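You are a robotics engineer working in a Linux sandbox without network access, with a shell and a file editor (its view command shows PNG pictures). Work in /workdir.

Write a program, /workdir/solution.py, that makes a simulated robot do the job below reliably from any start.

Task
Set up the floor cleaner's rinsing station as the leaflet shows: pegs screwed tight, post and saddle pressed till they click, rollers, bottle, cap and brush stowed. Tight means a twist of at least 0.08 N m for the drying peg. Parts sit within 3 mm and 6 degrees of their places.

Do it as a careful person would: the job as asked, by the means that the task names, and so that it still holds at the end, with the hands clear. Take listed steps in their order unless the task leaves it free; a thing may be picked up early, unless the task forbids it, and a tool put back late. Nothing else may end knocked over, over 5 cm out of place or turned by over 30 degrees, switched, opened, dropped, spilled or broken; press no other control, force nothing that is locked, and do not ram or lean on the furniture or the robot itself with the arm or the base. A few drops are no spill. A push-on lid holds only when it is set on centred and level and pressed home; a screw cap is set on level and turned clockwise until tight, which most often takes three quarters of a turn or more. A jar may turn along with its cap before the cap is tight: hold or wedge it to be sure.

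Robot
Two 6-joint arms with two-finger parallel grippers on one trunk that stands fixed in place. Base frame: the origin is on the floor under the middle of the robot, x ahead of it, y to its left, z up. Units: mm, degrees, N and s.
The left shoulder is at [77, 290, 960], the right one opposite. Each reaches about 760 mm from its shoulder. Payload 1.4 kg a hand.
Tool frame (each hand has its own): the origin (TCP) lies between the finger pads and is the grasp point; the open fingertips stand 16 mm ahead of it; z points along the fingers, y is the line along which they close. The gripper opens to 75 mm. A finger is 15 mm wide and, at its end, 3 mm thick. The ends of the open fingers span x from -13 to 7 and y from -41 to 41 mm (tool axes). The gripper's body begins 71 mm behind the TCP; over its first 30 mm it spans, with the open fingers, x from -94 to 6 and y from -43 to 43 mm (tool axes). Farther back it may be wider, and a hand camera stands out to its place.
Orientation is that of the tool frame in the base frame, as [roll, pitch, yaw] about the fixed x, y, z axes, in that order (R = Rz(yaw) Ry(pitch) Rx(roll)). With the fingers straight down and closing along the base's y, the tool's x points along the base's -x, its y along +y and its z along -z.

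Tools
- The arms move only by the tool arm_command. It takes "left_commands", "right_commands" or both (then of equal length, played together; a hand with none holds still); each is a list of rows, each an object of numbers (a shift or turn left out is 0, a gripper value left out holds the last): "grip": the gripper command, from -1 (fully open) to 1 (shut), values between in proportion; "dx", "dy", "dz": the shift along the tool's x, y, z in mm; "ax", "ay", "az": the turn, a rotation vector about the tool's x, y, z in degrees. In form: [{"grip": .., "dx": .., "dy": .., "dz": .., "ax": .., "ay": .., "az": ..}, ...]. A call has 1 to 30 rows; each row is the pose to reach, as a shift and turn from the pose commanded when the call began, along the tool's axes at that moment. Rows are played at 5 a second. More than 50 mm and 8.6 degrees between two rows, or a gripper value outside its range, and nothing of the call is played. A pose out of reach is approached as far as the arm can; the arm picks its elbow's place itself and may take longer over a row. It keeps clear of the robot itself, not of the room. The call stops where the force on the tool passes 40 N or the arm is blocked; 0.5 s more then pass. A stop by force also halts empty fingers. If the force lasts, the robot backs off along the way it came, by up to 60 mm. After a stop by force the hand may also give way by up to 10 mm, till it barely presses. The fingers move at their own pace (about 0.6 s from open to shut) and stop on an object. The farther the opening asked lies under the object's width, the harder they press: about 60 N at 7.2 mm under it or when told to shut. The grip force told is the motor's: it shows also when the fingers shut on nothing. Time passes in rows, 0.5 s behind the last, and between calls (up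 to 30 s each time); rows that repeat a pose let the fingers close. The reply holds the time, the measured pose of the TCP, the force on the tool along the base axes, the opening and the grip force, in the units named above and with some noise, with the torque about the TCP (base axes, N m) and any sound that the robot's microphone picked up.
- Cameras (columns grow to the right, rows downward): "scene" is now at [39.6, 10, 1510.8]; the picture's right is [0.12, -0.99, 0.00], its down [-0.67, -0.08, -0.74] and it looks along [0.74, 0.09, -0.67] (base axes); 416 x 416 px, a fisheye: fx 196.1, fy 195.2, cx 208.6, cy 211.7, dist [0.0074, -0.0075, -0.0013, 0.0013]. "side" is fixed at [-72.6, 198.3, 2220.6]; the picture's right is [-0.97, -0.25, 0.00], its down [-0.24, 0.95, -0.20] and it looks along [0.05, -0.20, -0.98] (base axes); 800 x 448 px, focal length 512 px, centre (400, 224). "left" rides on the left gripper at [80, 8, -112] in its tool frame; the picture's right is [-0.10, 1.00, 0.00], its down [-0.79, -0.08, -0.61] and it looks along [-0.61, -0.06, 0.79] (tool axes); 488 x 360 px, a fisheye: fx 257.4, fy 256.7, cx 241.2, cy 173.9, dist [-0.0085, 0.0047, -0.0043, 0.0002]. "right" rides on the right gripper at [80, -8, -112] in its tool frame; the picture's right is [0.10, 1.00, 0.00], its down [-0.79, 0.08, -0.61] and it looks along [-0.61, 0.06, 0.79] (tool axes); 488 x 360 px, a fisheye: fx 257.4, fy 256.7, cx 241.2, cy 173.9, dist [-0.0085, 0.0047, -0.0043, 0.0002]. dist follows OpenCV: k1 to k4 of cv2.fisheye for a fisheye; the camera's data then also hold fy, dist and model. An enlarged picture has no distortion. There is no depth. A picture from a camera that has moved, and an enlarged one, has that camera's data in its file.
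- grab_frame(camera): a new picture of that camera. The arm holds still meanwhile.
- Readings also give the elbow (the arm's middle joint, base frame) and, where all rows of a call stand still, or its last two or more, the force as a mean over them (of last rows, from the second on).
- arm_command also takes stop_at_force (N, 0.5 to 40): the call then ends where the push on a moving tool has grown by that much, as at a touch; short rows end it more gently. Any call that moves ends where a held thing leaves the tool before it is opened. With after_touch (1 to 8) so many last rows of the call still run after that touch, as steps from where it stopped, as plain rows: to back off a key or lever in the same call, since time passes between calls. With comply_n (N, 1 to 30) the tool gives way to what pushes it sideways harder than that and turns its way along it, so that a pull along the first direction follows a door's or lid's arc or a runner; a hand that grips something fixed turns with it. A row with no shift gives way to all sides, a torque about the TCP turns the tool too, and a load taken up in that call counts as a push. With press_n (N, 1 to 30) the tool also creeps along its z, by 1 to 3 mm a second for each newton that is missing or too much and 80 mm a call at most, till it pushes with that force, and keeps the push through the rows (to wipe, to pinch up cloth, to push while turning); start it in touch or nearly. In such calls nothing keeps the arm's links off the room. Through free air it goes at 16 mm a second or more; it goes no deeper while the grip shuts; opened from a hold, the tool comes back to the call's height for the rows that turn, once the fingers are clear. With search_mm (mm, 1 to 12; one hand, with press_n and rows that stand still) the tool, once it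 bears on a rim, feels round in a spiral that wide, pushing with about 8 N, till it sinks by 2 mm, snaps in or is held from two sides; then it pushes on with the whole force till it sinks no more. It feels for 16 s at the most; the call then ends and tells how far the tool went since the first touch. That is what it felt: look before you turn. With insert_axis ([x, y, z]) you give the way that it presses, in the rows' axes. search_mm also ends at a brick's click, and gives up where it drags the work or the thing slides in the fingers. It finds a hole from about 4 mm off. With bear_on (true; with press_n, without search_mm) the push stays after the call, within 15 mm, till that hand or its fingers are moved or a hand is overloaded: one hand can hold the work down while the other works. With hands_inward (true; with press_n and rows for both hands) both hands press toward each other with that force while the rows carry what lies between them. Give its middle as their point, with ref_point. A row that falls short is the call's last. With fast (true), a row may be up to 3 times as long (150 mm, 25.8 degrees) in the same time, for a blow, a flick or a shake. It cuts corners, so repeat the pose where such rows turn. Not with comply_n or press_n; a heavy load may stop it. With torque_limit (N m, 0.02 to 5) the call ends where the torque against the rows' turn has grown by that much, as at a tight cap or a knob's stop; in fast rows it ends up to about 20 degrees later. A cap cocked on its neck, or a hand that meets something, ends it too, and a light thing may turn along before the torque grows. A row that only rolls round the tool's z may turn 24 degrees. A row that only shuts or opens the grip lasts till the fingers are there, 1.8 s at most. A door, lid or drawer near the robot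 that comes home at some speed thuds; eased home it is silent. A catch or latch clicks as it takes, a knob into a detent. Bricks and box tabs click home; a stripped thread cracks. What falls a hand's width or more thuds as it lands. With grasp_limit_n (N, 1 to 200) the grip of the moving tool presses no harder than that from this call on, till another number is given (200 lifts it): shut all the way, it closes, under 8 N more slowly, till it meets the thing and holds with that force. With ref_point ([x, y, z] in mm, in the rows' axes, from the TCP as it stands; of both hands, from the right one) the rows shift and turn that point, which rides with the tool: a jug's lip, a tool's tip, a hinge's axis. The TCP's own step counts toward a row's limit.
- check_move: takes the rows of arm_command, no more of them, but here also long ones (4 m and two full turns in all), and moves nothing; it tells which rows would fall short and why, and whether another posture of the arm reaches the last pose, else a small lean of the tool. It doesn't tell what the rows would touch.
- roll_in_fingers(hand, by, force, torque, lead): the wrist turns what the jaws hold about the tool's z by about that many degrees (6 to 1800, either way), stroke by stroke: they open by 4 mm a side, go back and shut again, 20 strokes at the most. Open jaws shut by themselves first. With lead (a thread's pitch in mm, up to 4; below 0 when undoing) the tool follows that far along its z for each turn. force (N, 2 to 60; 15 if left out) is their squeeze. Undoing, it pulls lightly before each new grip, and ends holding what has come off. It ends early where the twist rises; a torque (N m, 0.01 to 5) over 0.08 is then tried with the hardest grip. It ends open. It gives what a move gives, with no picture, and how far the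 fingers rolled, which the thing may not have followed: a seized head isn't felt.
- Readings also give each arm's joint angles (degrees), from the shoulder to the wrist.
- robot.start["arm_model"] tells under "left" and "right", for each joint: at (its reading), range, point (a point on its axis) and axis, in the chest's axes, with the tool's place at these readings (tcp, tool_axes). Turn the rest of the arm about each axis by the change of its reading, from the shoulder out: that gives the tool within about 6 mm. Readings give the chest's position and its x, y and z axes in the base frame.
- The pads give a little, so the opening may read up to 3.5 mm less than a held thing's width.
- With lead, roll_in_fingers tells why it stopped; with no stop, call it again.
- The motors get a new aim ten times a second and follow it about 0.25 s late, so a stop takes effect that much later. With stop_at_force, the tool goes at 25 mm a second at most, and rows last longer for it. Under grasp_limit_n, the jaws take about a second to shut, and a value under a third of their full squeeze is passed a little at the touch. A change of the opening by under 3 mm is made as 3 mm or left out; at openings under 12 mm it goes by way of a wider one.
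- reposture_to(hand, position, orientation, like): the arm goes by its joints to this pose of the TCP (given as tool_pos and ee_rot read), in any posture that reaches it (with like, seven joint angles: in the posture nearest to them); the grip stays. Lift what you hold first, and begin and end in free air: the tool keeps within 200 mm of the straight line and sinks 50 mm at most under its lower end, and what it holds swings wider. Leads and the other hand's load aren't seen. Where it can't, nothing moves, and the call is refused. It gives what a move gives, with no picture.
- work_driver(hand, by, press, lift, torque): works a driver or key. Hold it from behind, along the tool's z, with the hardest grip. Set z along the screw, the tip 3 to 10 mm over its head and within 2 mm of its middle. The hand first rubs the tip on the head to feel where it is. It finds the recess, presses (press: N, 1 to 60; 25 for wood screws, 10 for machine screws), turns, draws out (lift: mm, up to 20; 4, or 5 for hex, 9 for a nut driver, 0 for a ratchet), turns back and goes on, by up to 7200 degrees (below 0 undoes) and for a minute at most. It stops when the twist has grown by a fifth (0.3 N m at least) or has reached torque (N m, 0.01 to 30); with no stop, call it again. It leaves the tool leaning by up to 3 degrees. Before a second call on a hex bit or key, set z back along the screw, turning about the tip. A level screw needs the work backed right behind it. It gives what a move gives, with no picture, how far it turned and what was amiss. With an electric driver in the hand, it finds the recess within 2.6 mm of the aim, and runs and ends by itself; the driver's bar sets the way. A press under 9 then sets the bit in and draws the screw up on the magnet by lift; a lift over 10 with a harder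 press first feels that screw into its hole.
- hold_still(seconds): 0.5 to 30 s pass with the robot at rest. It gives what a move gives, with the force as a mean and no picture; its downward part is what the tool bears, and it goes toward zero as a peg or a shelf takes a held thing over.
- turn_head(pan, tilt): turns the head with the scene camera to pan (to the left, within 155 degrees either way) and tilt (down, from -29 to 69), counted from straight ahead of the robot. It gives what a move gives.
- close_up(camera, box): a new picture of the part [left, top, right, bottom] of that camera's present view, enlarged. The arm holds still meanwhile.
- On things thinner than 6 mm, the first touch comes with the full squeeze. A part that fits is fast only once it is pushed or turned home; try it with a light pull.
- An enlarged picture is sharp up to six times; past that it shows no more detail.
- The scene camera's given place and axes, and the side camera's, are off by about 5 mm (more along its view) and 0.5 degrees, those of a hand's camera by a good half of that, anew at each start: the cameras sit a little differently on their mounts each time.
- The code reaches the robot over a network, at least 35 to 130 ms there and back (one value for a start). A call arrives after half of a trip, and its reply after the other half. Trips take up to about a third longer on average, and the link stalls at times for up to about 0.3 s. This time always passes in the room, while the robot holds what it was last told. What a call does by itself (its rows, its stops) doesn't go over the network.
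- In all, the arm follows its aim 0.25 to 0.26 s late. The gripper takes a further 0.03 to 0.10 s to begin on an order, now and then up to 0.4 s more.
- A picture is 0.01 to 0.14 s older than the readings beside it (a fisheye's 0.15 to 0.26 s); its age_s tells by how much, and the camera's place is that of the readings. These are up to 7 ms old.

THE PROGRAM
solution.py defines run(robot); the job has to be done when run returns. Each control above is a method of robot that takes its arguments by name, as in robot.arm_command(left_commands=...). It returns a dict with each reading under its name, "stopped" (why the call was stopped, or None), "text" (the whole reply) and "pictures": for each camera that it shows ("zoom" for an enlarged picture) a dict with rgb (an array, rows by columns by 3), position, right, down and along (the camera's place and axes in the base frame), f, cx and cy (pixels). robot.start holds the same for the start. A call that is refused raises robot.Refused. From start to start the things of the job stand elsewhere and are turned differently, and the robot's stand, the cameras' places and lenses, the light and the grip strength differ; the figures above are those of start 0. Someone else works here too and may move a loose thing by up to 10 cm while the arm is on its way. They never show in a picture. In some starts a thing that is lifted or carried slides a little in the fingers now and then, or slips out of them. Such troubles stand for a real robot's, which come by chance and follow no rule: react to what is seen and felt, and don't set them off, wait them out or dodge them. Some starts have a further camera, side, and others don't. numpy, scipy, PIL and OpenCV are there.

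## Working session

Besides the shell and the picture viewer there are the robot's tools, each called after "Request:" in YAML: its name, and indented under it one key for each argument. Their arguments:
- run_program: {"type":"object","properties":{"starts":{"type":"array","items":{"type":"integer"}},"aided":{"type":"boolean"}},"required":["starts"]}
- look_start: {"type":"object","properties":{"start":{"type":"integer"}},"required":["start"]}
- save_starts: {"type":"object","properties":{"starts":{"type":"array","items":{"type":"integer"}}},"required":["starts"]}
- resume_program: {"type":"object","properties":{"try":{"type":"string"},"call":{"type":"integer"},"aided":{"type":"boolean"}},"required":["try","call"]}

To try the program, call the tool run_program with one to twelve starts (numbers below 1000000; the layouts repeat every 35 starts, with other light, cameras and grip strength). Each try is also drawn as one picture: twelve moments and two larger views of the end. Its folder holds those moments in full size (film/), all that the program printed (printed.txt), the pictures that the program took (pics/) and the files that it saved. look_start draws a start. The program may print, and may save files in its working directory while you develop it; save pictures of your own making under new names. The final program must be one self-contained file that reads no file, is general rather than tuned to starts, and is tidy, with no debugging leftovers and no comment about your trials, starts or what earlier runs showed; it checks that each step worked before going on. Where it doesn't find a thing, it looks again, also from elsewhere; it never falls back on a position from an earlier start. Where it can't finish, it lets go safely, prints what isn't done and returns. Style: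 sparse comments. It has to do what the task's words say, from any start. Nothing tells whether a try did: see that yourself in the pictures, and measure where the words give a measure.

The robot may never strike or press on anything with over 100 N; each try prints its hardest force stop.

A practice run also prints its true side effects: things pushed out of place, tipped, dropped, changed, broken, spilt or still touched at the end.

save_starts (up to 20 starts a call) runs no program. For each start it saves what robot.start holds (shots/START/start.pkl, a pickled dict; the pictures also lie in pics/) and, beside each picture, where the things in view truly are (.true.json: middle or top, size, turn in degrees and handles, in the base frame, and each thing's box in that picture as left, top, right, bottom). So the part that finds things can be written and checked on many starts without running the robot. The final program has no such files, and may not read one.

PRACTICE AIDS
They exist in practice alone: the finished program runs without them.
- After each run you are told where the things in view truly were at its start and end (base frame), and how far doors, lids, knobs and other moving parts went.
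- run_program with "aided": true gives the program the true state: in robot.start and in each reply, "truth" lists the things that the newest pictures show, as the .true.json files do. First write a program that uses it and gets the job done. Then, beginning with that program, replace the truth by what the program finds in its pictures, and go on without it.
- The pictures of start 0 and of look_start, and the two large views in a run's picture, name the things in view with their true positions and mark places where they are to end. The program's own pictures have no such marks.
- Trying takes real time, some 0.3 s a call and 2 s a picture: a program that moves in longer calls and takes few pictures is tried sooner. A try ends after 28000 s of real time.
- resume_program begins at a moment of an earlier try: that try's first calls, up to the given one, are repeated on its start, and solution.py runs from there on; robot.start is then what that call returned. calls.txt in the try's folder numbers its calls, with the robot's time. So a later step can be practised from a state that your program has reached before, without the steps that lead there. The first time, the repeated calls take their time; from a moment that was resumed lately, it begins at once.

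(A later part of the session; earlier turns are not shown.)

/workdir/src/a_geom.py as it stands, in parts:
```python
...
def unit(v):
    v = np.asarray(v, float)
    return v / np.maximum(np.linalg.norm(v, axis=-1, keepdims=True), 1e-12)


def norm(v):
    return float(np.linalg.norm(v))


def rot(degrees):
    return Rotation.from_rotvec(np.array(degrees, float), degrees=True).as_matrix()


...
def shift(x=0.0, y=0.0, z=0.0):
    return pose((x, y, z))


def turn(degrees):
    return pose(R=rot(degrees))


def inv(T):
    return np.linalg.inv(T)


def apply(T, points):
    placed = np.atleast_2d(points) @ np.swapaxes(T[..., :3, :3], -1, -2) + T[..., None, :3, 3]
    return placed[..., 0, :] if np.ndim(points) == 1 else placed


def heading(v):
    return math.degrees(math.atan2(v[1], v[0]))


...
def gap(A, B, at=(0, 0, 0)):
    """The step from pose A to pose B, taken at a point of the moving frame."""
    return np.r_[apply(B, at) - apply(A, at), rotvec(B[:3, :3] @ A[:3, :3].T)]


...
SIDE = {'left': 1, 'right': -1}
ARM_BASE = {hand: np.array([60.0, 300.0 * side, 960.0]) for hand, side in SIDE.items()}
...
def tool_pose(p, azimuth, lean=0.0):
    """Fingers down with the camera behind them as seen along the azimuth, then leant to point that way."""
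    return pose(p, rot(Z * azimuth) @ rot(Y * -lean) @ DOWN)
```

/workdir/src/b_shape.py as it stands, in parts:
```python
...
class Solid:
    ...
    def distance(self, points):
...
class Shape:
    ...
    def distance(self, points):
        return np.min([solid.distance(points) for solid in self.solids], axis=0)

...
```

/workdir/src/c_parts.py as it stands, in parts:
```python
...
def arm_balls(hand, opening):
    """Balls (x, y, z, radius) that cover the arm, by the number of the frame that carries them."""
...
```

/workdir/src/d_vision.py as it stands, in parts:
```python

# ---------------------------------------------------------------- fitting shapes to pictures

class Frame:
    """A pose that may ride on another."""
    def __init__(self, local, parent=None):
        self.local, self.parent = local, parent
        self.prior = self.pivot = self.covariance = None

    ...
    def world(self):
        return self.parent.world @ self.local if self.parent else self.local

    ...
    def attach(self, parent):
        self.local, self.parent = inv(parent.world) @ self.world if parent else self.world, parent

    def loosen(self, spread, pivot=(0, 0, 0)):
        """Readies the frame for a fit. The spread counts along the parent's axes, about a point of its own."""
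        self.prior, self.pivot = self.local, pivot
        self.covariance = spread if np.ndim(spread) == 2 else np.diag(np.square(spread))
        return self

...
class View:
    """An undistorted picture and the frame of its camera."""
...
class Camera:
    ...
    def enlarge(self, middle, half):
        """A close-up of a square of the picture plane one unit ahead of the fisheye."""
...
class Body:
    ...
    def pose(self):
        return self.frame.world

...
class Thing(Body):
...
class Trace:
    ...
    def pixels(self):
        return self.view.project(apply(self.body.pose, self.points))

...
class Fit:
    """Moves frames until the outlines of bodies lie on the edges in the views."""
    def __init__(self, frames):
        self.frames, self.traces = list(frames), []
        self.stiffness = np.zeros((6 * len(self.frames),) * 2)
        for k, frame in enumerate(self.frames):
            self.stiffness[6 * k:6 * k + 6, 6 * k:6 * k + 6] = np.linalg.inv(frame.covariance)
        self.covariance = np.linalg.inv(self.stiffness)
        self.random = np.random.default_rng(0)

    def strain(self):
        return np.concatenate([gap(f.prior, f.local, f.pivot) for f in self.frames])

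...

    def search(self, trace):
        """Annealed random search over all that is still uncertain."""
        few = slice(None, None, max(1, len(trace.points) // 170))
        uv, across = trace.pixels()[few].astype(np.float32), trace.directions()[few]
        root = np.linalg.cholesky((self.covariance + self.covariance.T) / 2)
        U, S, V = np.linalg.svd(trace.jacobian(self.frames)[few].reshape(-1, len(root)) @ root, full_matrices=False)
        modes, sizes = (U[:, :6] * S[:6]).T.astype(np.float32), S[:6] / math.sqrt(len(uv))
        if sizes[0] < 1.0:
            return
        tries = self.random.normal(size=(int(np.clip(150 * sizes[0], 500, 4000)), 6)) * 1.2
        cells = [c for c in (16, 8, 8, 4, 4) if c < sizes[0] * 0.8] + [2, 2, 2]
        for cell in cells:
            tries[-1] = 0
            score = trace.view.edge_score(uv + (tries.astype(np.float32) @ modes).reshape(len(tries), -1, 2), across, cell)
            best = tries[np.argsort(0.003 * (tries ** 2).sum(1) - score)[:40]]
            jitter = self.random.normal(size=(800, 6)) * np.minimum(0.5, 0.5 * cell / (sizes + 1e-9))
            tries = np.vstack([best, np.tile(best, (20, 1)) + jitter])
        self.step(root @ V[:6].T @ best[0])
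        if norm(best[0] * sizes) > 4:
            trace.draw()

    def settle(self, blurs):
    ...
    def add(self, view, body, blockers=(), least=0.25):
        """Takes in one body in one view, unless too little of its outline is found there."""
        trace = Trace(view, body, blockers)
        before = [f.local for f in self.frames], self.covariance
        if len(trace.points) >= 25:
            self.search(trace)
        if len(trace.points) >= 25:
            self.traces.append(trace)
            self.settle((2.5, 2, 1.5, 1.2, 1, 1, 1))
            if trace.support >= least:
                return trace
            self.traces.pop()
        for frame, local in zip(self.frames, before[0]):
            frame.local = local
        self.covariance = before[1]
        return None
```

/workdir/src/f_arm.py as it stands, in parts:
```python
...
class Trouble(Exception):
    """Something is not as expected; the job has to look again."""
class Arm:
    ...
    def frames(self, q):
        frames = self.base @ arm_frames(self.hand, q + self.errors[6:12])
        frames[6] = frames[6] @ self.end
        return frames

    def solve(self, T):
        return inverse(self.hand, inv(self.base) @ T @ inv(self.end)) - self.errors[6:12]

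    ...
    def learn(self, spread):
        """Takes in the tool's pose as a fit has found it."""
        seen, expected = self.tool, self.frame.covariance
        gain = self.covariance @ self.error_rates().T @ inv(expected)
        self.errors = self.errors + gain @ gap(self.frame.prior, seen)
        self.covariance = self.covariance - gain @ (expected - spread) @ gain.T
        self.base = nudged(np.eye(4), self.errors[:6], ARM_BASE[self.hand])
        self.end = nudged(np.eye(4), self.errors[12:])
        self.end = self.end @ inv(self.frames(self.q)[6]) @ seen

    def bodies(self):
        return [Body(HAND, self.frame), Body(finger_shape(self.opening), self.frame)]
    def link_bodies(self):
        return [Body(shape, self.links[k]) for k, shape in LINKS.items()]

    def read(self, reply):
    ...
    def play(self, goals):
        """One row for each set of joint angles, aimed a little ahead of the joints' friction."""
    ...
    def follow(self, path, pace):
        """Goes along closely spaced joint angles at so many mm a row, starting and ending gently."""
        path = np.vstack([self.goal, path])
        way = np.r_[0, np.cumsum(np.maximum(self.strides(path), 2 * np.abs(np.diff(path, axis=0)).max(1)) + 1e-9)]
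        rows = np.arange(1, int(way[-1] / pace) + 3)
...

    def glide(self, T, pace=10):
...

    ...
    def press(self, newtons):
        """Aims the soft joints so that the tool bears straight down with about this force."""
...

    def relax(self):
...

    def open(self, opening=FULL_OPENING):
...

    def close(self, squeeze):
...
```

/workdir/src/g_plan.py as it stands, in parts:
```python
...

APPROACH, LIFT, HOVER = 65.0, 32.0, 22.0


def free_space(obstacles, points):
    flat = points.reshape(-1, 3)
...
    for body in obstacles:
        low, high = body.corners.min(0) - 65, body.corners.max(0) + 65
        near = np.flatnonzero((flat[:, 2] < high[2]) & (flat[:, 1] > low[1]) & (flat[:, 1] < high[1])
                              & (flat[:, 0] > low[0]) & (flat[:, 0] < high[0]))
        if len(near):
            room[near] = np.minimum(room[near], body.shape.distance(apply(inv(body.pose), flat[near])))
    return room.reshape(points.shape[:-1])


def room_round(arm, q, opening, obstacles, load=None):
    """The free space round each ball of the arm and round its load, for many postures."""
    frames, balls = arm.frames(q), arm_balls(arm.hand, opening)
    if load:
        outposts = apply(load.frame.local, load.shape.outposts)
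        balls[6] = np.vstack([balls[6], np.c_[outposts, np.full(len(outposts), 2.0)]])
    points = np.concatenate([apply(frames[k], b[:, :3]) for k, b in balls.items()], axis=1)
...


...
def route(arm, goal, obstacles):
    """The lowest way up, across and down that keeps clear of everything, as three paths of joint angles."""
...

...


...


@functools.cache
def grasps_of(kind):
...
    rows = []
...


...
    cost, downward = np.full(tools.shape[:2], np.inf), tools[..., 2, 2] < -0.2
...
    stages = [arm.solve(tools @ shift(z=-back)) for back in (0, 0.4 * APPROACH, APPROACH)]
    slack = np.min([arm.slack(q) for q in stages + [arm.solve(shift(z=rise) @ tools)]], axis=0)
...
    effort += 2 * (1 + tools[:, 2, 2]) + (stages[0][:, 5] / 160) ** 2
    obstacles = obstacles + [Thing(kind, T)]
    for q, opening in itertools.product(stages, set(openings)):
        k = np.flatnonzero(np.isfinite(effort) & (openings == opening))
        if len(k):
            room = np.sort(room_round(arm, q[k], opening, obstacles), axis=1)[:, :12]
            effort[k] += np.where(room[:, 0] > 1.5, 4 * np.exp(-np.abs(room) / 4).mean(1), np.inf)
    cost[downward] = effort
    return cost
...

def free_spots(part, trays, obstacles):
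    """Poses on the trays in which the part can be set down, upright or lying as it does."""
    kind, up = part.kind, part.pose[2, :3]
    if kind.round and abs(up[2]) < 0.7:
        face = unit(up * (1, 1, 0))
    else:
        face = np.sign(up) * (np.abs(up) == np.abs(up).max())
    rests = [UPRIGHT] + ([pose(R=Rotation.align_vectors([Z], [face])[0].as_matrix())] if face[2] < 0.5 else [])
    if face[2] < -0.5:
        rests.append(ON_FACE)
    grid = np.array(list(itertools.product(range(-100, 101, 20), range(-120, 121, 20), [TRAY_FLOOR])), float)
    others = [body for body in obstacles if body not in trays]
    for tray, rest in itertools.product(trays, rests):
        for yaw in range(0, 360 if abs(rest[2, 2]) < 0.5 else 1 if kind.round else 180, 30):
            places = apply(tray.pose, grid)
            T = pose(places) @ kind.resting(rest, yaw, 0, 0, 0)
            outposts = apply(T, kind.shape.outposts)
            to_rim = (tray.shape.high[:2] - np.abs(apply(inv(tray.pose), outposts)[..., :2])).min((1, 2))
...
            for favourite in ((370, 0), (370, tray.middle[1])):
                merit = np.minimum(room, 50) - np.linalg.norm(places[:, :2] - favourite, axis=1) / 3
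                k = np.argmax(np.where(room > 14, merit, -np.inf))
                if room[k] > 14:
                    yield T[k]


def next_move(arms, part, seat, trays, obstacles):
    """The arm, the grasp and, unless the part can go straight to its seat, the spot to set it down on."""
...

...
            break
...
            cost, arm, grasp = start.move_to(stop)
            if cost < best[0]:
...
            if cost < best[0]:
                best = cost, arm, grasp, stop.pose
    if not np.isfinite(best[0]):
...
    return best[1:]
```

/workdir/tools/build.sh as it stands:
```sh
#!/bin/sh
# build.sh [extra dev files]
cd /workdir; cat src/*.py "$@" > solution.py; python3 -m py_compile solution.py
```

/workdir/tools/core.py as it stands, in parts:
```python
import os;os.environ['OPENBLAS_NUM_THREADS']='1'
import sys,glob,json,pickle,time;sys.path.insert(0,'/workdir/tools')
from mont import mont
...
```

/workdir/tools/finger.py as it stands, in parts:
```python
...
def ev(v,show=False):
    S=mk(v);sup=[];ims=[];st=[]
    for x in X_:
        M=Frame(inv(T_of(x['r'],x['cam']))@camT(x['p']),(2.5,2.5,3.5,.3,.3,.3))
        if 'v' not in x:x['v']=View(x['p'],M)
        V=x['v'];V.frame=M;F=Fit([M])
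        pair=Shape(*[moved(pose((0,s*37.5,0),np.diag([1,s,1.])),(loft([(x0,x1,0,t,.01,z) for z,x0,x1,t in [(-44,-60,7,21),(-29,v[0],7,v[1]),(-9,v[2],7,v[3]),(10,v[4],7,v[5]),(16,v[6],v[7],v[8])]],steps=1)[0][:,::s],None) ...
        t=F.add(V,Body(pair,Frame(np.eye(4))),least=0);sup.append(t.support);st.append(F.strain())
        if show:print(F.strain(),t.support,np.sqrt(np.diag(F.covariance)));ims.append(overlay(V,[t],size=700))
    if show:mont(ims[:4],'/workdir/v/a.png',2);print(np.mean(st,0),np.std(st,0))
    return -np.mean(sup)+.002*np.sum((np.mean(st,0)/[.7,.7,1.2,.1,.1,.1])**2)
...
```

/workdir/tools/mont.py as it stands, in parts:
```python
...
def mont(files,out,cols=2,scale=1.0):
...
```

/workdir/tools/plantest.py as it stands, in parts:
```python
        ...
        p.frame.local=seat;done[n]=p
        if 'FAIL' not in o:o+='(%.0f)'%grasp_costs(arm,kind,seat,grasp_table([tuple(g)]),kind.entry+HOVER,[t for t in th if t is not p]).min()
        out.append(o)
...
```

```bash
cd /workdir; python3 - <<'E'
s=open('src/g_plan.py').read()
a=s.index('class Grasp:');b=s.index('def free_spots');c=s.index('def next_move')
s=s[:a]+'''def opening_for(width):
    return np.minimum(width + 20, FULL_OPENING)


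def grasp_table(rows):
    """Grasps by the tool's pose in the part's frame. A rolled one only serves to draw a part nearer."""
    return np.rec.array(rows, dtype=[('tool', float, (4, 4)), ('width', float), ('cost', float), ('rolled', bool)])


@functools.cache
def grasps_of(kind):
    variants = [(0, short) for short in (0, 4, 8, 12)]
    if not kind.round:
        variants += [(s * roll, short + roll / 4) for s in (1, -1) for roll in (10, 18, 25, 32) for short in (7, 11)]
    rows = []
    for (height, azimuth, width, cost), lean in itertools.product(kind.grips, range(-180, 180, 10)):
        balls = arm_balls('left', width)[6]
        for roll, short in variants:
            tool = tool_pose((0, 0, height), azimuth, lean) @ turn(X * roll) @ shift(x=3, z=-short)
            if roll or (kind.shape.distance(apply(tool, balls[:, :3])) - balls[:, 3]).min() > -1:
                rows.append((tool, width, cost + 0.008 * short ** 2 + abs(roll) / 6, roll != 0))
    return grasp_table(rows)


def grasp_costs(arm, kind, T, grasps, rise, obstacles):
    """How awkward each grasp is on a part at pose T, for each of the turns in which the part looks the same."""
    tools = T @ kind.turns[:, None] @ grasps.tool
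    cost, downward = np.full(tools.shape[:2], np.inf), tools[..., 2, 2] < -0.2
    tools, openings = tools[downward], np.broadcast_to(opening_for(grasps.width), cost.shape)[downward]
    stages = [arm.solve(tools @ shift(z=-back)) for back in (0, 0.4 * APPROACH, APPROACH)]
    slack = np.min([arm.slack(q) for q in stages + [arm.solve(shift(z=rise) @ tools)]], axis=0)
    effort = np.where(slack > 2, 4 * np.exp(-np.abs(slack) / 6), np.inf)
    effort += 2 * (1 + tools[:, 2, 2]) + (stages[0][:, 5] / 160) ** 2
    obstacles = obstacles + [Thing(kind, T)]
    for q, opening in itertools.product(stages, set(openings)):
        k = np.flatnonzero(np.isfinite(effort) & (openings == opening))
        if len(k):
            room = np.sort(room_round(arm, q[k], opening, obstacles), axis=1)[:, :12]
            effort[k] += np.where(room[:, 0] > 1.5, 4 * np.exp(-np.abs(room) / 4).mean(1), np.inf)
    cost[downward] = effort
    return cost


class Stop:
    """A pose on a part's way, with what it costs each arm to hold the part there."""

    def __init__(self, arms, kind, grasps, T, obstacles, final=False):
        self.pose, self.kind, self.grasps, self.final, self.costs = T, kind, grasps, final, {}
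        for arm in arms:
            cost = grasp_costs(arm, kind, T, grasps, kind.entry + HOVER if final else LIFT, obstacles)
            if final and kind.fastening == 'screw':
                cost = (np.roll(cost, 1, axis=0) + cost + np.roll(cost, -1, axis=0)) / 3
            self.costs[arm] = cost.min(0), cost.argmin(0)

    def move_to(self, other):
        """The cost, arm and grasp of the best single move from here to the other stop."""
        same_rest = not other.final and self.pose[2, :3] @ other.pose[2, :3] > 0.95
        own = np.where(self.grasps.rolled & (not same_rest), np.inf, self.grasps.cost)
        totals = {arm: own + costs + other.costs[arm][0] for arm, (costs, _) in self.costs.items()}
        arm = min(totals, key=lambda arm: totals[arm].min())
        k = np.argmin(totals[arm])
        grasp = self.grasps[[k]][0]
        grasp.tool = self.kind.turns[self.costs[arm][1][k]] @ grasp.tool
        return totals[arm][k] + (0 if other.final else 3), arm, grasp


'''+s[b:c]+'''def next_move(arms, part, seat, trays, obstacles):
    """The arm, the grasp and, unless the part can go straight to its seat, the spot to set it down on."""
    def ends(grasps):
        return Stop(arms, part.kind, grasps, part.pose, obstacles), Stop(arms, part.kind, grasps, seat, obstacles, True)

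    every = grasps_of(part.kind)
    start, end = ends(every)
    best = *start.move_to(end), None
    useful = np.isfinite([costs for stop in (start, end) for costs, _ in stop.costs.values()]).any(0)
    for grasps, enough in ((every[useful], 9), (every[useful | ~every.rolled], 25)):
        if best[0] < enough or not len(grasps):
            break
        start, end = ends(grasps)
        stops = [Stop(arms, part.kind, grasps, T, obstacles) for T in free_spots(part, trays, obstacles)]
        onward = {stop: stop.move_to(end)[0] for stop in stops}
        handy = sorted(stops, key=onward.get)[:12]
        for stop in stops:
            cost, arm, grasp = start.move_to(stop)
            if cost < best[0]:
                cost += min([onward[stop]] + [stop.move_to(other)[0] + onward[other] for other in handy])
            if cost < best[0]:
                best = cost, arm, grasp, stop.pose
    if not np.isfinite(best[0]):
        raise Trouble(f'no way to take the {part.kind.name} to its place')
    return best[1:]
'''
s=s.replace('''            room = np.minimum(free_space(others, outposts + Z * 70).min(1), 2 * to_rim - 15)
            for body in others:
                room = np.minimum(room, body.shape.distance(
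                    apply(inv(body.pose), outposts).reshape(-1, 3)).reshape(len(T), -1).min(1))
''','''            room = np.minimum(free_space(others, outposts).min(1), 2 * to_rim - 15)
''').replace("room = np.minimum(flat[:, 2] - TABLE, 70)","room = np.full(len(flat), 70.0)").replace(
"    return free_space(obstacles, points) - np.concatenate([b[:, 3] for b in balls.values()])",
"    radii = np.concatenate([b[:, 3] for b in balls.values()])\n    return np.minimum(free_space(obstacles, points), points[..., 2] - TABLE) - radii")
open('src/g_plan.py','w').write(s)
s=open('tools/plantest.py').read().replace("[g],kind.entry+HOVER,[t for t in th if t is not p])[0][0]","grasp_table([tuple(g)]),kind.entry+HOVER,[t for t in th if t is not p]).min()");open('tools/plantest.py','w').write(s)
E
cd tools; (python3 plantest.py 0 2 3  > /tmp/p1 2>&1 & python3 plantest.py 13 8 14 > /tmp/p2 2>&1; wait); cat /tmp/p1 /tmp/p2
```

```text
0 [422.   8.] -92 trou:L0(1) plat:L0(1) peg:R40(1) peg:R20(1) post:L0>L30(2) sadd:L10>L30(2) roll:R50(2) roll:R30(1) bott:R40(1) cap:R30(1) brus:R20(1) 10s
2 [466. -12.] -98 trou:L10(1) plat:L10(1) peg:L40(1) peg:R20(1) post:L18r>L30(2) sadd:L20(2) roll:R60(2) roll:R30(1) bott:R40(1) cap:R30(1) brus:R20(1) 5s
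3 [429.  46.] 18 trou:L20(1) plat:L20(1) peg:R10(1) peg:L50(1) post:L20(1) sadd:L30>L30(2) roll:R30(1) roll:R50(2) bott:R0(1) cap:R20(1) brus:R40(1) 5s
13 [449.  35.] -85 trou:L0(1) plat:L10(1) peg:L40(1) peg:R30(1) post:L30>L30(2) sadd:L30>L20(2) roll:R60(2) roll:R40(1) bott:R40(1) cap:R30(1) brus:R30(1) 8s
8 [516.  49.] -89 trou:L10(1) plat:L10(1) peg:L40(1) peg:R40(1) post:L20>L30(2) sadd:L31r>L30(2) roll:L70(2) roll:R50(1) bott:R40(1) cap:R40(1) brus:R40(1) 6s
14 [425. -54.] -101 trou:L10(1) plat:L10(1) peg:R30(1) peg:R10(1) post:L22r>L30(2) sadd:L30(2) roll:R40(2) roll:R30(1) bott:R40(1) cap:R20(1) brus:R10(1) 5s
```

```bash
cd /workdir; cat > src/h_job.py <<'E'


# ---------------------------------------------------------------- the job

STANDING = (3, 3, 0.4, 0.3, 0.3, 2)
STEADY = (1.5, 1.5, 0.01, 0.01, 0.01, 0.7)
MOUNTED = (0.5, 0.5, 0.4, 0.2, 0.2, 0.3)
RELEASED = (2, 2, 4, 2, 2, 2)
GRIPPED = (1.2, 0.7, 1.2, 0.7, 1.2, 1)
SLID = (6, 1.5, 8, 4, 8, 3)


class Job:
    def __init__(self, robot):
        self.robot, self.things, self.placed = robot, [], {}
        self.arms = [Arm(robot, hand) for hand in SIDE]
        robot.turn_head(pan=0, tilt=60)
        for arm in self.arms:
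            self.park(arm)
        self.scene = Camera(robot, 'scene', robot.grab_frame(camera='scene')['pictures']['scene'])

    def all(self, kind):
        return [thing for thing in self.things if thing.kind is kind]

    def others(self, part):
        return [thing for thing in self.things if thing is not part]

    # ---- looking

    def blockers(self, view):
        bodies = list(self.things)
        for arm in self.arms:
            bodies += arm.bodies() + (arm.link_bodies() if view.frame is not arm.camera.frame else [])
        return bodies

    def look(self, arm, part, spreads, hosts=(), around=None):
        """Measures a part, its hosts and the hand together. Of several spreads, a wider one has to fit clearly better."""
        points = part.corners if around is None else np.vstack([part.corners, around])
        views = [camera.view(points) for camera in (arm.camera, self.scene)]
        before, best = {thing.frame: thing.frame.local for thing in (part, *hosts)}, None
        for spread in spreads:
            for frame, local in before.items():
                frame.local = local
            pivot = inv(part.frame.local)[:3, 3] if part is arm.held else part.shape.middle
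            fit = Fit([arm.loosen(), part.frame.loosen(spread, pivot)]
                      + [host.frame.loosen(MOUNTED if host.frame.parent else STEADY) for host in hosts])
            for thing, view in itertools.product((*hosts, part), views):
                fit.add(view, thing, self.blockers(view))
            if best is None or fit.support(part) > best[0].support(part) + 0.05:
                best = fit, {frame: frame.local for frame in fit.frames}
        fit, found = best
        seen = fit.support(part) > 0.35 and (not hosts or max(fit.support(host) for host in hosts) > 0.3)
        for frame in fit.frames:
            frame.local = found[frame] if seen else frame.prior
        if seen:
            arm.learn(fit.spread(arm.frame))
        self.last_fit = fit, views  # DEV
        return seen

    def calibrate(self, arm):
        """Finds the hand camera's seat from the fingertips, and the arm's errors from views of the foot."""
        arm.open()
        view = arm.camera.view(apply(arm.tool, [(-10, -45, 0), (-10, 45, 0)]), 8)
        hand, fingers = arm.bodies()
        Fit([arm.camera.frame.loosen((2.5, 2.5, 3.5, 0.3, 0.3, 0.3))]).add(view, fingers, [hand], 0.45)
        foot = self.placed[0]
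        for q in viewpoints(arm, foot.middle, self.things):
            self.travel(arm, q)
            self.look(arm, foot, [STEADY])

    # ---- moving

    def travel(self, arm, goal):
        for other in self.arms:
            if other is not arm and goal is not arm.parking:
                self.park(other)
        for path, pace in zip(route(arm, goal, self.others(arm.held)), (25, 35, 20)):
            if len(path):
                arm.follow(path, pace)

    def park(self, arm):
        if norm(arm.goal - arm.parking) > 3:
            self.travel(arm, arm.parking)

    def grip(self, arm, part, grasp):
        arm.open(opening_for(grasp.width))
        self.travel(arm, arm.solve(part.pose @ grasp.tool @ shift(z=-APPROACH)))
        if not self.look(arm, part, [STANDING]):
            raise Trouble(f'the {part.kind.name} is not where it was')
        for back in (0.85 * APPROACH, 0):
            arm.glide(part.pose @ grasp.tool @ shift(z=-back))
            arm.settle(1.0)
        arm.close(part.kind.squeeze)
        if not -6 < arm.opening - grasp.width < (12 if grasp.rolled else 4):
            raise Trouble(f'the fingers missed the {part.kind.name}')
        arm.held = part
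        part.frame.attach(arm.frame)
        part.frame.local = shift(y=(inv(grasp.tool) - part.frame.local)[1, 3]) @ part.frame.local

    def let_go(self, arm):
        part, arm.held = arm.held, None
        part.frame.attach(None)
        arm.open(opening_for(arm.opening))
        arm.glide(arm.target @ shift(z=-APPROACH), 15)
        arm.trim = np.zeros(6)

    def lower(self, arm, seat, hosts, entry, short=2.5):
        """Brings the held part over its seat, lines it up by sight and lets it down till it bears."""
        part = arm.held
        grasp = grasp_table([(inv(part.frame.local), arm.opening, 0, False)])
        costs = grasp_costs(arm, part.kind, seat.world, grasp, entry + HOVER, self.others(part))
        spin = part.kind.turns[np.argmin(costs)]

        def above(height):
            return shift(z=height) @ seat.world @ spin @ inv(part.frame.local)

        def height():
            return part.pose[2, 3] - seat.world[2, 3]

        self.travel(arm, arm.solve(above(entry + HOVER)))
        for _ in range(3):
            for hover in (HOVER, 6):
                arm.glide(above(entry + hover), 6)
                arm.settle(1.0)
                around = apply(seat.world, list(itertools.product((-60, 60), (-60, 60), [0])))
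                if not self.look(arm, part, [GRIPPED, SLID], hosts, around):
                    raise Trouble(f'cannot line up the {part.kind.name}')
            arm.glide(above(entry + 2), 3)
            arm.settle(0.6)
            for level in sorted({max(entry - 10, -3), -3}, reverse=True):
                arm.glide(above(level), 4)
                print('   level', level, 'height %.1f' % height(), gap(arm.target, arm.tool), arm.wrench)  # DEV
                if height() > max(level + 3, short):
                    arm.play(arm.solve(pose(SPIRAL) @ above(level)))
                    print('   wiggled, height %.1f' % height())  # DEV
                if height() > max(level + 3, short):
                    break
            else:
                return
        raise Trouble(f'the {part.kind.name} does not go in')

    def press_home(self, arm):
        for newtons in (6, 12, 18, 23, 27, 31):
            if 'click' in arm.sounds:
                break
            arm.press(newtons)
            print('   press', newtons, arm.wrench, arm.held.pose[:3, 3], arm.held.pose[:2, 2] * 57.3, arm.sounds)  # DEV
        arm.relax()

    def screw_home(self, arm, seat):
        part, width, start, axis = arm.held, arm.opening, arm.tool, seat.world[:3, 3]

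        def orbit(angles, drop=0.0):
            return arm.solve(pose(axis - Z * drop) @ turn(np.outer(angles, Z)) @ pose(-axis) @ start)

        ends = []
        for angles in (np.arange(0, 51, 5), np.arange(0, -51, -5)):
            q = orbit(angles)
            free = (arm.slack(q) > 2) & (room_round(arm, q, width + 14, self.others(part)).min(1) > 3)
            ends.append(angles[max(np.cumprod(free).sum() - 1, 0)])
        angle = 0
        for _ in range(14):
            arm.follow(orbit(np.linspace(angle, ends[1], 20), 3), 25)
            print('   stroke', angle, ends[1], gap(arm.target, arm.tool), arm.wrench, arm.opening, arm.sounds)  # DEV
            arm.open(width + 14)
            angle = ends[0]
            arm.follow(orbit(np.linspace(ends[1], angle, 20)), 35)
            arm.settle(1.0)
            arm.close(15)

    # ---- the steps

    def mount(self, step):
        kind, host, place = STEPS[step]
        foot = self.placed[0]
        seat, hosts = Frame(pose(place), self.placed[host].frame), [foot] + ([self.placed[host]] if host else [])
        part = min((t for t in self.all(kind) if t not in self.placed.values()), key=lambda t: norm(t.middle - ARM_BASE['right']))
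        while True:
            arm, grasp, spot = next_move(self.arms, part, seat.world, self.all(TRAY), self.others(part))
            self.grip(arm, part, grasp)
            arm.glide(shift(z=LIFT) @ arm.target, 6)
            if spot is None:
                break
            self.lower(arm, Frame(spot), [min(self.all(TRAY), key=lambda t: norm(t.middle - spot[:3, 3]))], 0, 4)
            self.let_go(arm)
            part.frame.local = spot
            self.look(arm, part, [STANDING])
        arm.sounds = ''
        self.lower(arm, seat, hosts, kind.entry, {None: 2.5, 'click': 7, 'screw': 11}[kind.fastening])
        if kind.fastening == 'click':
            self.press_home(arm)
        if kind.fastening == 'screw':
            self.screw_home(arm, seat)
        self.let_go(arm)
        part.frame.attach(foot.frame)
        self.look(arm, part, [RELEASED], hosts, apply(seat.world, list(itertools.product((-60, 60), (-60, 60), [0]))))
        print('   SEATED', kind.name, (inv(seat.world) @ part.pose)[:3, 3], part.pose[:2, 2] * 57.3)  # DEV
        self.placed[step] = part
E
cat >> src/g_plan.py <<'E'


def viewpoints(arm, point, obstacles, count=7):
    """Postures that differ widely and from which the hand camera sees a point."""
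    random = np.random.default_rng(1)
    angles = random.uniform((-90, -25, -25), (90, 45, 25), (400, 3))
    ahead = heading(point - ARM_BASE[arm.hand])
    tools = np.array([tool_pose((0, 0, 0), ahead + azimuth, lean) @ turn(X * roll) for azimuth, lean, roll in angles])
    sights = np.outer(random.uniform(240, 360, len(tools)), unit((0, -0.3, 1)))
    tools[:, :3, 3] = point - (tools @ arm.camera.frame.local @ pose(sights))[:, :3, 3]
    q = arm.solve(tools)
    q = q[(arm.slack(q) > 4) & (tools[:, 0, 3] > 200) & (room_round(arm, q, FULL_OPENING, obstacles).min(1) > 15)
          & (tools[:, 2, 3] > TABLE + 180)]
    chosen, apart = [], 1e3 - np.linalg.norm(q - arm.goal, axis=1)
    for _ in range(min(count, len(q))):
        chosen.append(q[np.argmax(apart)])
        apart = np.minimum(apart, np.linalg.norm((q - chosen[-1]) * (2, 1, 1, 1, 1, 0.5), axis=1))
    return sorted(chosen, key=lambda q: q[5])
E
python3 - <<'E'
s=open('src/g_plan.py').read()
s=s.replace("APPROACH, LIFT, HOVER = 65.0, 32.0, 22.0\n","APPROACH, LIFT, HOVER = 65.0, 32.0, 22.0\nSPIRAL = np.array([rot(Z * 60 * k) @ X * min(1 + k / 4, 17 - k) for k in range(18)])\n")
open('src/g_plan.py','w').write(s)
s=open('src/d_vision.py').read()
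s=s.replace('''    def search(self, trace):''','''    def support(self, body):
        """The share of a body's outline that lies on edges, over all the views that should show it."""
        traces = [(trace.support, len(trace.points) ** 0.5) for trace in self.tried if trace.body is body]
        return sum(s * n for s, n in traces) / max(sum(n for _, n in traces), 1)

    def search(self, trace):''').replace("self.frames, self.traces = list(frames), []","self.frames, self.traces, self.tried = list(frames), [], []").replace('''            self.traces.append(trace)
''','''            self.traces.append(trace)
            self.tried.append(trace)
''')
open('src/d_vision.py','w').write(s)
E
cat > exp/dev.py <<'E'

# ---- development harness
import pickle,time,os
np.set_printoptions(precision=2,suppress=True,linewidth=200)
KINDS={k.name.split()[-1]:k for k in (TRAY,FOOT,TROUGH,PLATE,PEG,POST,SADDLE,ROLLER,BOTTLE,CAP,BRUSH)}
def true_thing(t):
    k=KINDS.get(t['name'].split()[-1])
    if k:
        R=rot(Z*t['yaw'])@rot(X*t['tilt']);return Thing(k,pose(np.array(t['centre'])-R@(Z*t['size'][2]/2),R))
class Spy:
    def __init__(s,robot):s.r=robot;s.start=robot.start;s.Refused=robot.Refused;s.n=0;s.t=0;s.truth=None;s.keys=set(robot.start)
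    def __getattr__(s,name):
        def f(**k):
            r=getattr(s.r,name)(**k);s.n+=1;s.t=r.get('time_s',s.t);s.last=r
            if r.get('pictures') and r.get('truth'):s.truth=r['truth']
            for key in r:
                if 'sound' in key or key not in s.keys:print(f'   [{s.n}] {key}:',str(r[key])[:200]);s.keys.add(key)
            if r.get('stopped'):print(f'   [{s.n}] STOPPED',r['stopped'])
            return r
        return f
_View=View.__init__
def _v(self,picture,frame):_View(self,picture,frame);self.picture={k:picture[k] for k in('f','cx','cy')}
View.__init__=_v
LOOKS=[]
def pack(v):return dict(v.picture,jpg=cv2.imencode('.jpg',v.rgb[...,::-1],[cv2.IMWRITE_JPEG_QUALITY,97,cv2.IMWRITE_JPEG_SAMPLING_FACTOR,0x111111])[1],cam=v.frame.world)
_look=Job.look
def look(self,arm,part,spreads,hosts=(),*a,**k):
    t0=time.process_time();b=part.frame.local;tool=arm.tool;hb=[h.frame.local for h in hosts]
    state=dict(things=[(t.kind.name,t.pose,'held' if t is arm.held else t.frame.parent is not None) for t in self.things],part=self.things.index(part),hosts=[self.things.index(h) for h in hosts],spreads=spreads,hand=arm.hand,
        arms=[{k:getattr(x,k) for k in('hand','errors','covariance','base','end','q','opening')}|{'mount':x.camera.frame.local} for x in self.arms])
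    ok=_look(self,arm,part,spreads,hosts,*a,**k);fit,views=self.last_fit
    d=gap(b,part.frame.local,part.shape.middle);e=gap(tool,arm.tool)
    print(f' look{len(LOOKS)} [{self.robot.n}] t{self.robot.t:.0f} {arm.hand[0]} {part.kind.name.split()[-1]}{"*" if part is arm.held else ""} {"ok" if ok else "NO"}',' '.join(f'{t.body.kind.name.split()[-1][:2]}{"S" if t.view.frame is self.scene.frame else "H"}{t.support*100:.0f}' for t in fit.tried),
      'd',d.round(1).tolist(),'arm',e[:3].round(1).tolist(),'%.1f'%norm(e[3:]),'host',[round(norm(gap(x,h.frame.local)[:3]),1) for x,h in zip(hb,hosts)],'cpu%.1f'%(time.process_time()-t0))
    LOOKS.append(dict(state,views=[dict(pack(v),uv=[t.pixels().astype('f4') for t in fit.tried if t.view is v]) for v in views],truth=self.robot.truth))
    return ok
Job.look=look
def save():pickle.dump(LOOKS,open('looks.pkl','wb'))
E
cat > exp/t1.py <<'E'

def run(robot):
    robot=Spy(robot);job=Job(robot)
    try:
        job.things=[t for t in map(true_thing,robot.truth) if t];foot=job.placed[0]=job.all(FOOT)[0]
        tiles=[job.scene.enlarge(np.array([u,v]),.26) for u in(-.72,-.24,.24,.72) for v in(-.24,.24)]
        pickle.dump((tiles,[(t.kind.name,t.pose) for t in job.things]),open('tiles.pkl','wb'))
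        fit=Fit([job.scene.frame.loosen((4,4,6,.4,.4,.4))])
        for t in [foot]+job.all(TRAY):
            v=job.scene.view(t.corners);tr=fit.add(v,t,job.things);print(t.kind.name,tr and tr.support,fit.strain())
        for arm in job.arms[::-1]:
            job.calibrate(arm);print(arm.errors)
        for step in STEPS:
            print('STEP',step,STEPS[step][0].name,robot.n);job.mount(step)
        for arm in job.arms:job.park(arm)
    except Trouble as e:print('TROUBLE',e)
    finally:save()
E
cat > tools/show.py <<'E'
import sys,pickle,cv2,numpy as np
sys.path.insert(0,'/workdir/tools');from mont import mont
L=pickle.load(open(f'/workdir/runs/{sys.argv[1]}/looks.pkl','rb'));ims=[]
for k in sys.argv[2:]:
    for v in L[int(k.rstrip('p'))]['views']:
        im=cv2.imdecode(v['jpg'],1);s=488/im.shape[0];im=cv2.resize((255*(im/255.)**.75).astype('u1'),None,fx=s,fy=s)
        for uv in v['uv'] if k[-1]!='p' else []:
            for u in (uv[::2]+.5)*s-.5:cv2.circle(im,tuple(int(c) for c in np.clip(u,-99,999)*16),10,(0,0,255),-1,cv2.LINE_AA,4)
        cv2.putText(im,k,(3,16),0,.6,(0,255,255),2);ims.append(im)
mont(ims,'/workdir/v/a.png',4 if len(ims)>4 else 2,.8 if len(ims)>4 else 1)
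E
tools/build.sh exp/dev.py exp/t1.py
```

```text
(no output)
```

Request:
run_program:
  starts: [0]
  aided: true

```text
start 0: the program crashed; ended at 62 s after 63 calls; force stops 0; side effects: none; picture: runs/009_start0/film.png
truly, at the start (base frame, mm): station foot middle [422.0, 8.0, 765.0], turned -92.0 degrees; rinsing trough middle [326.0, 301.0, 765.0], turned -87.0 degrees; scrubbing plate middle [418.0, 306.0, 770.0], turned -87.0 degrees; long roller middle [608.0, -124.0, 809.0], turned 88.0 degrees; long roller middle [555.0, -391.0, 813.0], turned -5.0 degrees; small floor wash bottle middle [448.0, -286.0, 803.0], turned -128.0 degrees; measuring cap middle [356.0, -356.0, 755.0], turned 143.0 degrees; cleaning brush middle [468.0, -365.0, 811.0], turned -90.0 degrees; parking post middle [555.0, 241.0, 759.0], turned -9.0 degrees; parking saddle middle [530.0, 374.0, 760.0], turned 40.0 degrees; drying peg middle [362.0, -224.0, 790.0], turned -90.0 degrees; drying peg middle [362.0, -290.0, 790.0], turned -90.0 degrees; parts tray middle [444.0, 308.0, 746.0], turned -87.0 degrees; parts tray middle [467.0, -315.0, 752.0], turned -90.0 degrees
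truly, at the end (base frame, mm): station foot middle [422.0, 8.0, 765.0], turned -92.0 degrees; rinsing trough middle [326.0, 301.0, 765.0], turned -87.0 degrees; scrubbing plate middle [418.0, 306.0, 770.0], turned -87.0 degrees; long roller middle [608.0, -124.0, 809.0], turned 88.0 degrees; long roller middle [555.0, -391.0, 813.0], turned -5.0 degrees; small floor wash bottle middle [448.0, -286.0, 803.0], turned -128.0 degrees; measuring cap middle [356.0, -356.0, 755.0], turned 143.0 degrees; cleaning brush middle [468.0, -365.0, 811.0], turned -90.0 degrees; parking post middle [555.0, 241.0, 759.0], turned -9.0 degrees; parking saddle middle [530.0, 374.0, 760.0], turned 40.0 degrees; drying peg middle [362.0, -224.0, 790.0], turned -90.0 degrees; drying peg middle [362.0, -290.0, 790.0], turned -90.0 degrees; parts tray middle [467.0, -315.0, 752.0], turned -90.0 degrees; parts tray middle [444.0, 308.0, 746.0], turned -87.0 degrees
 0.19 -0.19 -0.01]
   [41] 2.55 times; it has an f, cx and cy of its own: 
   [44] 1.45 times; it has an f, cx and cy of its own: 
 look7 [45] t48 l foot ok foH57 foS66 d [-0.0, 0.0, -0.0, 0.0, -0.0, 0.0] arm [4.6, -0.2, 1.3] 3.6 host [] cpu0.2
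   [47] 1.70 times; it has an f, cx and cy of its own: 
 look8 [48] t50 l foot ok foH54 foS66 d [-0.0, 0.1, -0.0, -0.0, 0.0, 0.1] arm [-1.7, 0.4, -0.1] 0.4 host [] cpu0.1
   [50] 1.68 times; it has an f, cx and cy of its own: 
 look9 [51] t52 l foot ok foH57 foS64 d [0.0, -0.1, -0.0, -0.0, 0.0, -0.0] arm [-0.2, 0.4, -0.6] 0.3 host [] cpu0.1
   [53] 1.80 times; it has an f, cx and cy of its own: 
 look10 [54] t54 l foot ok foH64 foS64 d [0.0, -0.0, -0.0, -0.0, 0.0, -0.0] arm [-1.4, 0.8, -0.7] 0.1 host [] cpu0.1
   [56] 1.75 times; it has an f, cx and cy of its own: 
 look11 [57] t56 l foot ok foH62 foS70 d [0.1, 0.5, -0.0, -0.0, 0.0, -0.1] arm [-1.3, 1.5, -0.0] 0.6 host [] cpu0.1
 look12 [60] t59 l foot ok foH56 foS64 d [-0.1, -0.5, 0.0, 0.0, -0.0, 0.2] arm [1.1, -1.0, -1.6] 0.3 host [] cpu0.1
   [62] 1.67 times; it has an f, cx and cy of its own: 
Traceback (most recent call last):
  File "solution.py", line 1269, in run
    job.calibrate(arm);print(arm.errors)
    ~~~~~~~~~~~~~^^^^^
  File "solution.py", line 1090, in calibrate
    self.look(arm, foot, [STEADY])
    ~~~~~~~~~^^^^^^^^^^^^^^^^^^^^^
  File "solution.py", line 1250, in look
    ok=_look(self,arm,part,spreads,hosts,*a,**k);fit,views=self.last_fit
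  File "solution.py", line 1069, in look
    fit.add(view, thing, self.blockers(view))
    ~~~~~~~^^^^^^^^^^^^^^^^^^^^^^^^^^^^^^^^^^
  File "solution.py", line 647, in add
    self.search(trace)
    ~~~~~~~~~~~^^^^^^^
  File "solution.py", line 613, in search
    root = np.linalg.cholesky((self.covariance + self.covariance.T) / 2)
numpy.linalg.LinAlgError: Matrix is not positive definite
```

```bash
cd /workdir; python3 - <<'E'
s=open('src/f_arm.py').read()
s=s.replace("        self.covariance = self.covariance - gain @ (expected - spread) @ gain.T\n","        learnt = gain @ (expected - spread) @ gain.T\n        self.covariance = self.covariance - (learnt + learnt.T) / 2\n")
open('src/f_arm.py','w').write(s)
s=open('exp/dev.py').read()
s=s.replace("or key not in s.keys:","or (key not in s.keys and 'times;' not in key):").replace("KINDS=","""_out=open('dev.txt','w');say=print
def print(*a):say(*a,file=_out,flush=True)
KINDS=""",1)
open('exp/dev.py','w').write(s)
E
tools/build.sh exp/dev.py exp/t1.py
```

```text
(no output)
```

Request:
run_program:
  starts: [0]
  aided: true

```text
start 0: the program crashed; ended at 57 s after 57 calls; force stops 0; side effects: none; picture: runs/010_start0/film.png
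truly, at the start (base frame, mm): station foot middle [422.0, 8.0, 765.0], turned -92.0 degrees; rinsing trough middle [326.0, 301.0, 765.0], turned -87.0 degrees; scrubbing plate middle [418.0, 306.0, 770.0], turned -87.0 degrees; long roller middle [608.0, -124.0, 809.0], turned 88.0 degrees; long roller middle [555.0, -391.0, 813.0], turned -5.0 degrees; small floor wash bottle middle [448.0, -286.0, 803.0], turned -128.0 degrees; measuring cap middle [356.0, -356.0, 755.0], turned 143.0 degrees; cleaning brush middle [468.0, -365.0, 811.0], turned -90.0 degrees; parking post middle [555.0, 241.0, 759.0], turned -9.0 degrees; parking saddle middle [530.0, 374.0, 760.0], turned 40.0 degrees; drying peg middle [362.0, -224.0, 790.0], turned -90.0 degrees; drying peg middle [362.0, -290.0, 790.0], turned -90.0 degrees; parts tray middle [444.0, 308.0, 746.0], turned -87.0 degrees; parts tray middle [467.0, -315.0, 752.0], turned -90.0 degrees
truly, at the end (base frame, mm): station foot middle [422.0, 8.0, 765.0], turned -92.0 degrees; rinsing trough middle [326.0, 301.0, 765.0], turned -87.0 degrees; scrubbing plate middle [418.0, 306.0, 770.0], turned -87.0 degrees; long roller middle [608.0, -124.0, 809.0], turned 88.0 degrees; long roller middle [555.0, -391.0, 813.0], turned -5.0 degrees; small floor wash bottle middle [448.0, -286.0, 803.0], turned -128.0 degrees; measuring cap middle [356.0, -356.0, 755.0], turned 143.0 degrees; cleaning brush middle [468.0, -365.0, 811.0], turned -90.0 degrees; parking post middle [555.0, 241.0, 759.0], turned -9.0 degrees; parking saddle middle [530.0, 374.0, 760.0], turned 40.0 degrees; drying peg middle [362.0, -224.0, 790.0], turned -90.0 degrees; drying peg middle [362.0, -290.0, 790.0], turned -90.0 degrees; parts tray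 middle [444.0, 308.0, 746.0], turned -87.0 degrees; parts tray middle [467.0, -315.0, 752.0], turned -90.0 degrees
Traceback (most recent call last):
  File "solution.py", line 1272, in run
    job.calibrate(arm);print(arm.errors)
    ~~~~~~~~~~~~~^^^^^
  File "solution.py", line 1091, in calibrate
    self.look(arm, foot, [STEADY])
    ~~~~~~~~~^^^^^^^^^^^^^^^^^^^^^
  File "solution.py", line 1253, in look
    ok=_look(self,arm,part,spreads,hosts,*a,**k);fit,views=self.last_fit
  File "solution.py", line 1070, in look
    fit.add(view, thing, self.blockers(view))
    ~~~~~~~^^^^^^^^^^^^^^^^^^^^^^^^^^^^^^^^^^
  File "solution.py", line 647, in add
    self.search(trace)
    ~~~~~~~~~~~^^^^^^^
  File "solution.py", line 613, in search
    root = np.linalg.cholesky((self.covariance + self.covariance.T) / 2)
numpy.linalg.LinAlgError: Matrix is not positive definite
```

```bash
cd /workdir; cut -c1-170 runs/010_start0/dev.txt | grep -v 'foot ok' | head -90
```

```text
   [4] left joints allow a turn about the tool's z of: [130.0, -120.0]
   [5] right joints allow a turn about the tool's z of: [120.0, -130.0]
   [6] taken: 
station foot 0.659842609768602 [-3.12  2.23  6.2   0.25  0.39  0.39]
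tray 0.5254313354019303 [-5.01  2.01  2.82  0.33  0.16  0.25]
   [17] left_mean force: [0.41, 0.4, 0.92]
   [17] right_mean force: [0.44, -0.45, 0.57]
[-6.93 -1.36  3.49 -0.24 -0.1  -0.   -0.48  0.03  0.4  -1.74  1.42  0.79  0.01 -0.15 -0.15  0.19 -0.13  0.01]
```

```bash
cd /workdir; python3 - <<'E'
s=open('src/f_arm.py').read()
s=s.replace("""        seen, expected = self.tool, self.frame.covariance
""","""        seen, expected = self.tool, self.frame.covariance
        self.frame.local = self.frame.prior
""").replace("""inv(self.frames(self.q)[6]) @ seen
""","""inv(self.frames(self.q)[6]) @ seen
        self.frame.local = seen
""")
open('src/f_arm.py','w').write(s)
s=open('exp/t1.py').read()
a=s.index("        job.things=");b=s.index("        pickle.dump")
s=s[:a]+'''        T={};tiles=[]
        for u in(-.72,-.24,.24,.72):
            for v in(-.24,.24):
                tiles.append(job.scene.enlarge(np.array([u,v]),.26));T.update({(t['name'],tuple(t['centre'])):t for t in robot.truth+robot.start['truth']})
        job.things=[t for t in map(true_thing,T.values()) if t];foot=job.placed[0]=job.all(FOOT)[0]
'''+s[b:]
open('exp/t1.py','w').write(s)
E
tools/build.sh exp/dev.py exp/t1.py
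```

```text
(no output)
```

Request:
run_program:
  starts: [0]
  aided: true

```text
start 0: the program ran to its end; ended at 134 s after 128 calls; force stops 0; side effects: station trough is still touched; picture: runs/011_start0/film.png
truly, at the start (base frame, mm): station foot middle [422.0, 8.0, 765.0], turned -92.0 degrees; rinsing trough middle [326.0, 301.0, 765.0], turned -87.0 degrees; scrubbing plate middle [418.0, 306.0, 770.0], turned -87.0 degrees; long roller middle [608.0, -124.0, 809.0], turned 88.0 degrees; long roller middle [555.0, -391.0, 813.0], turned -5.0 degrees; small floor wash bottle middle [448.0, -286.0, 803.0], turned -128.0 degrees; measuring cap middle [356.0, -356.0, 755.0], turned 143.0 degrees; cleaning brush middle [468.0, -365.0, 811.0], turned -90.0 degrees; parking post middle [555.0, 241.0, 759.0], turned -9.0 degrees; parking saddle middle [530.0, 374.0, 760.0], turned 40.0 degrees; drying peg middle [362.0, -224.0, 790.0], turned -90.0 degrees; drying peg middle [362.0, -290.0, 790.0], turned -90.0 degrees; parts tray middle [444.0, 308.0, 746.0], turned -87.0 degrees; parts tray middle [467.0, -315.0, 752.0], turned -90.0 degrees
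truly, at the end (base frame, mm): station foot middle [422.0, 8.0, 765.0], turned -92.0 degrees; rinsing trough middle [355.0, 24.0, 788.0], turned -92.0 degrees; scrubbing plate middle [418.0, 306.0, 770.0], turned -87.0 degrees; long roller middle [608.0, -124.0, 809.0], turned 88.0 degrees; long roller middle [555.0, -391.0, 813.0], turned -5.0 degrees; small floor wash bottle middle [448.0, -286.0, 803.0], turned -128.0 degrees; measuring cap middle [356.0, -356.0, 755.0], turned 143.0 degrees; cleaning brush middle [468.0, -365.0, 811.0], turned -90.0 degrees; parking post middle [555.0, 241.0, 759.0], turned -9.0 degrees; parking saddle middle [530.0, 374.0, 760.0], turned 40.0 degrees; drying peg middle [362.0, -224.0, 790.0], turned -90.0 degrees; drying peg middle [362.0, -290.0, 790.0], turned -90.0 degrees; parts tray middle [444.0, 308.0, 746.0], turned -87.0 degrees; parts tray middle [467.0, -315.0, 752.0], turned -90.0 degrees; leaflet middle [787.0, 1.0, 873.0], turned -95.0 degrees
```

```bash
cd /workdir; cut -c1-170 runs/011_start0/dev.txt | grep -v 'foot ok' | head -90
```

```text
   [4] left joints allow a turn about the tool's z of: [130.0, -120.0]
   [5] right joints allow a turn about the tool's z of: [120.0, -130.0]
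   [6] taken: 
station foot 0.6582269564466677 [-3.13  2.22  6.2   0.25  0.39  0.39]
tray 0.5230175943778673 [-5.03  2.1   2.79  0.33  0.16  0.25]
tray 0.4623316029579798 [-5.5   3.66  3.69  0.22  0.16  0.2 ]
   [18] left_mean force: [0.41, 0.4, 0.91]
   [18] right_mean force: [0.43, -0.45, 0.57]
[-7.42 -1.14  3.49 -0.3  -0.05 -0.   -0.51 -0.02  0.34 -1.71  1.39  0.84 -0.06 -0.15 -0.17  0.22 -0.15  0.01]
[ 3.54 -0.58  2.53  0.31 -0.12 -0.   -0.39 -0.04  0.59  0.28  0.73 -3.23  0.21  0.12 -0.12  0.16 -0.01  0.03]
STEP 1 rinsing trough 64
 look14 [68] t68 l trough ok trH49 trS55 d [1.0, -1.2, -0.5, 0.0, 0.2, 0.0] arm [0.7, -1.6, 1.9] 0.6 host [] cpu0.1
 look15 [80] t83 l trough* ok foH60 foS63 trH56 trS55 d [-1.7, 0.1, -1.6, -0.3, -0.5, 0.6] arm [0.2, 1.0, -1.4] 0.3 host [0.4] cpu0.3
 look16 [84] t86 l trough* ok foH64 foS62 trH54 trS61 d [-2.2, -0.0, 0.1, 0.0, 0.4, 0.1] arm [0.0, -1.4, 0.6] 0.2 host [0.2] cpu0.3
   level 0 height 10.0 [ 1.35 -2.92  9.96 -0.73 -0.42 -0.1 ] [ 0.3  -0.2  -0.1   0.13  0.06 -0.04]
   wiggled, height 8.1
 look17 [98] t102 l trough* ok foH62 foS63 trH53 trS53 d [-0.6, -0.1, 0.1, 0.1, 0.3, -0.1] arm [1.0, 0.3, 1.0] 0.4 host [0.3] cpu0.3
 look18 [105] t106 l trough* ok foH65 foS61 trH53 trS57 d [-1.0, 0.1, -0.1, 0.0, 0.2, -0.0] arm [-0.9, 0.8, -1.7] 0.4 host [0.3] cpu0.3
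   level 0 height 8.5 [ 1.28 -1.19  8.4  -0.37 -0.39  0.24] [-0.5   0.6   0.4   0.19  0.07  0.01]
   wiggled, height 7.3
 look19 [117] t121 l trough* ok foH62 foS62 trH56 trS53 d [-0.8, -0.1, -0.1, 0.0, 0.3, 0.0] arm [0.3, 0.2, 0.2] 0.1 host [0.3] cpu0.3
 look20 [121] t123 l trough* ok foH65 foS61 trH53 trS57 d [-2.6, 0.0, 0.4, -0.0, 0.5, -0.0] arm [-0.7, -1.0, 0.2] 0.1 host [0.3] cpu0.3
   level 0 height 9.4 [ 0.35 -0.94  9.34 -0.42 -0.4  -0.1 ] [-0.6   1.1   1.1   0.13  0.06  0.  ]
   wiggled, height 7.9
TROUBLE the rinsing trough does not go in
```

```bash
cd /workdir; python3 tools/show.py 011_start0 14 15 16 20
```

```text
(no output)
```

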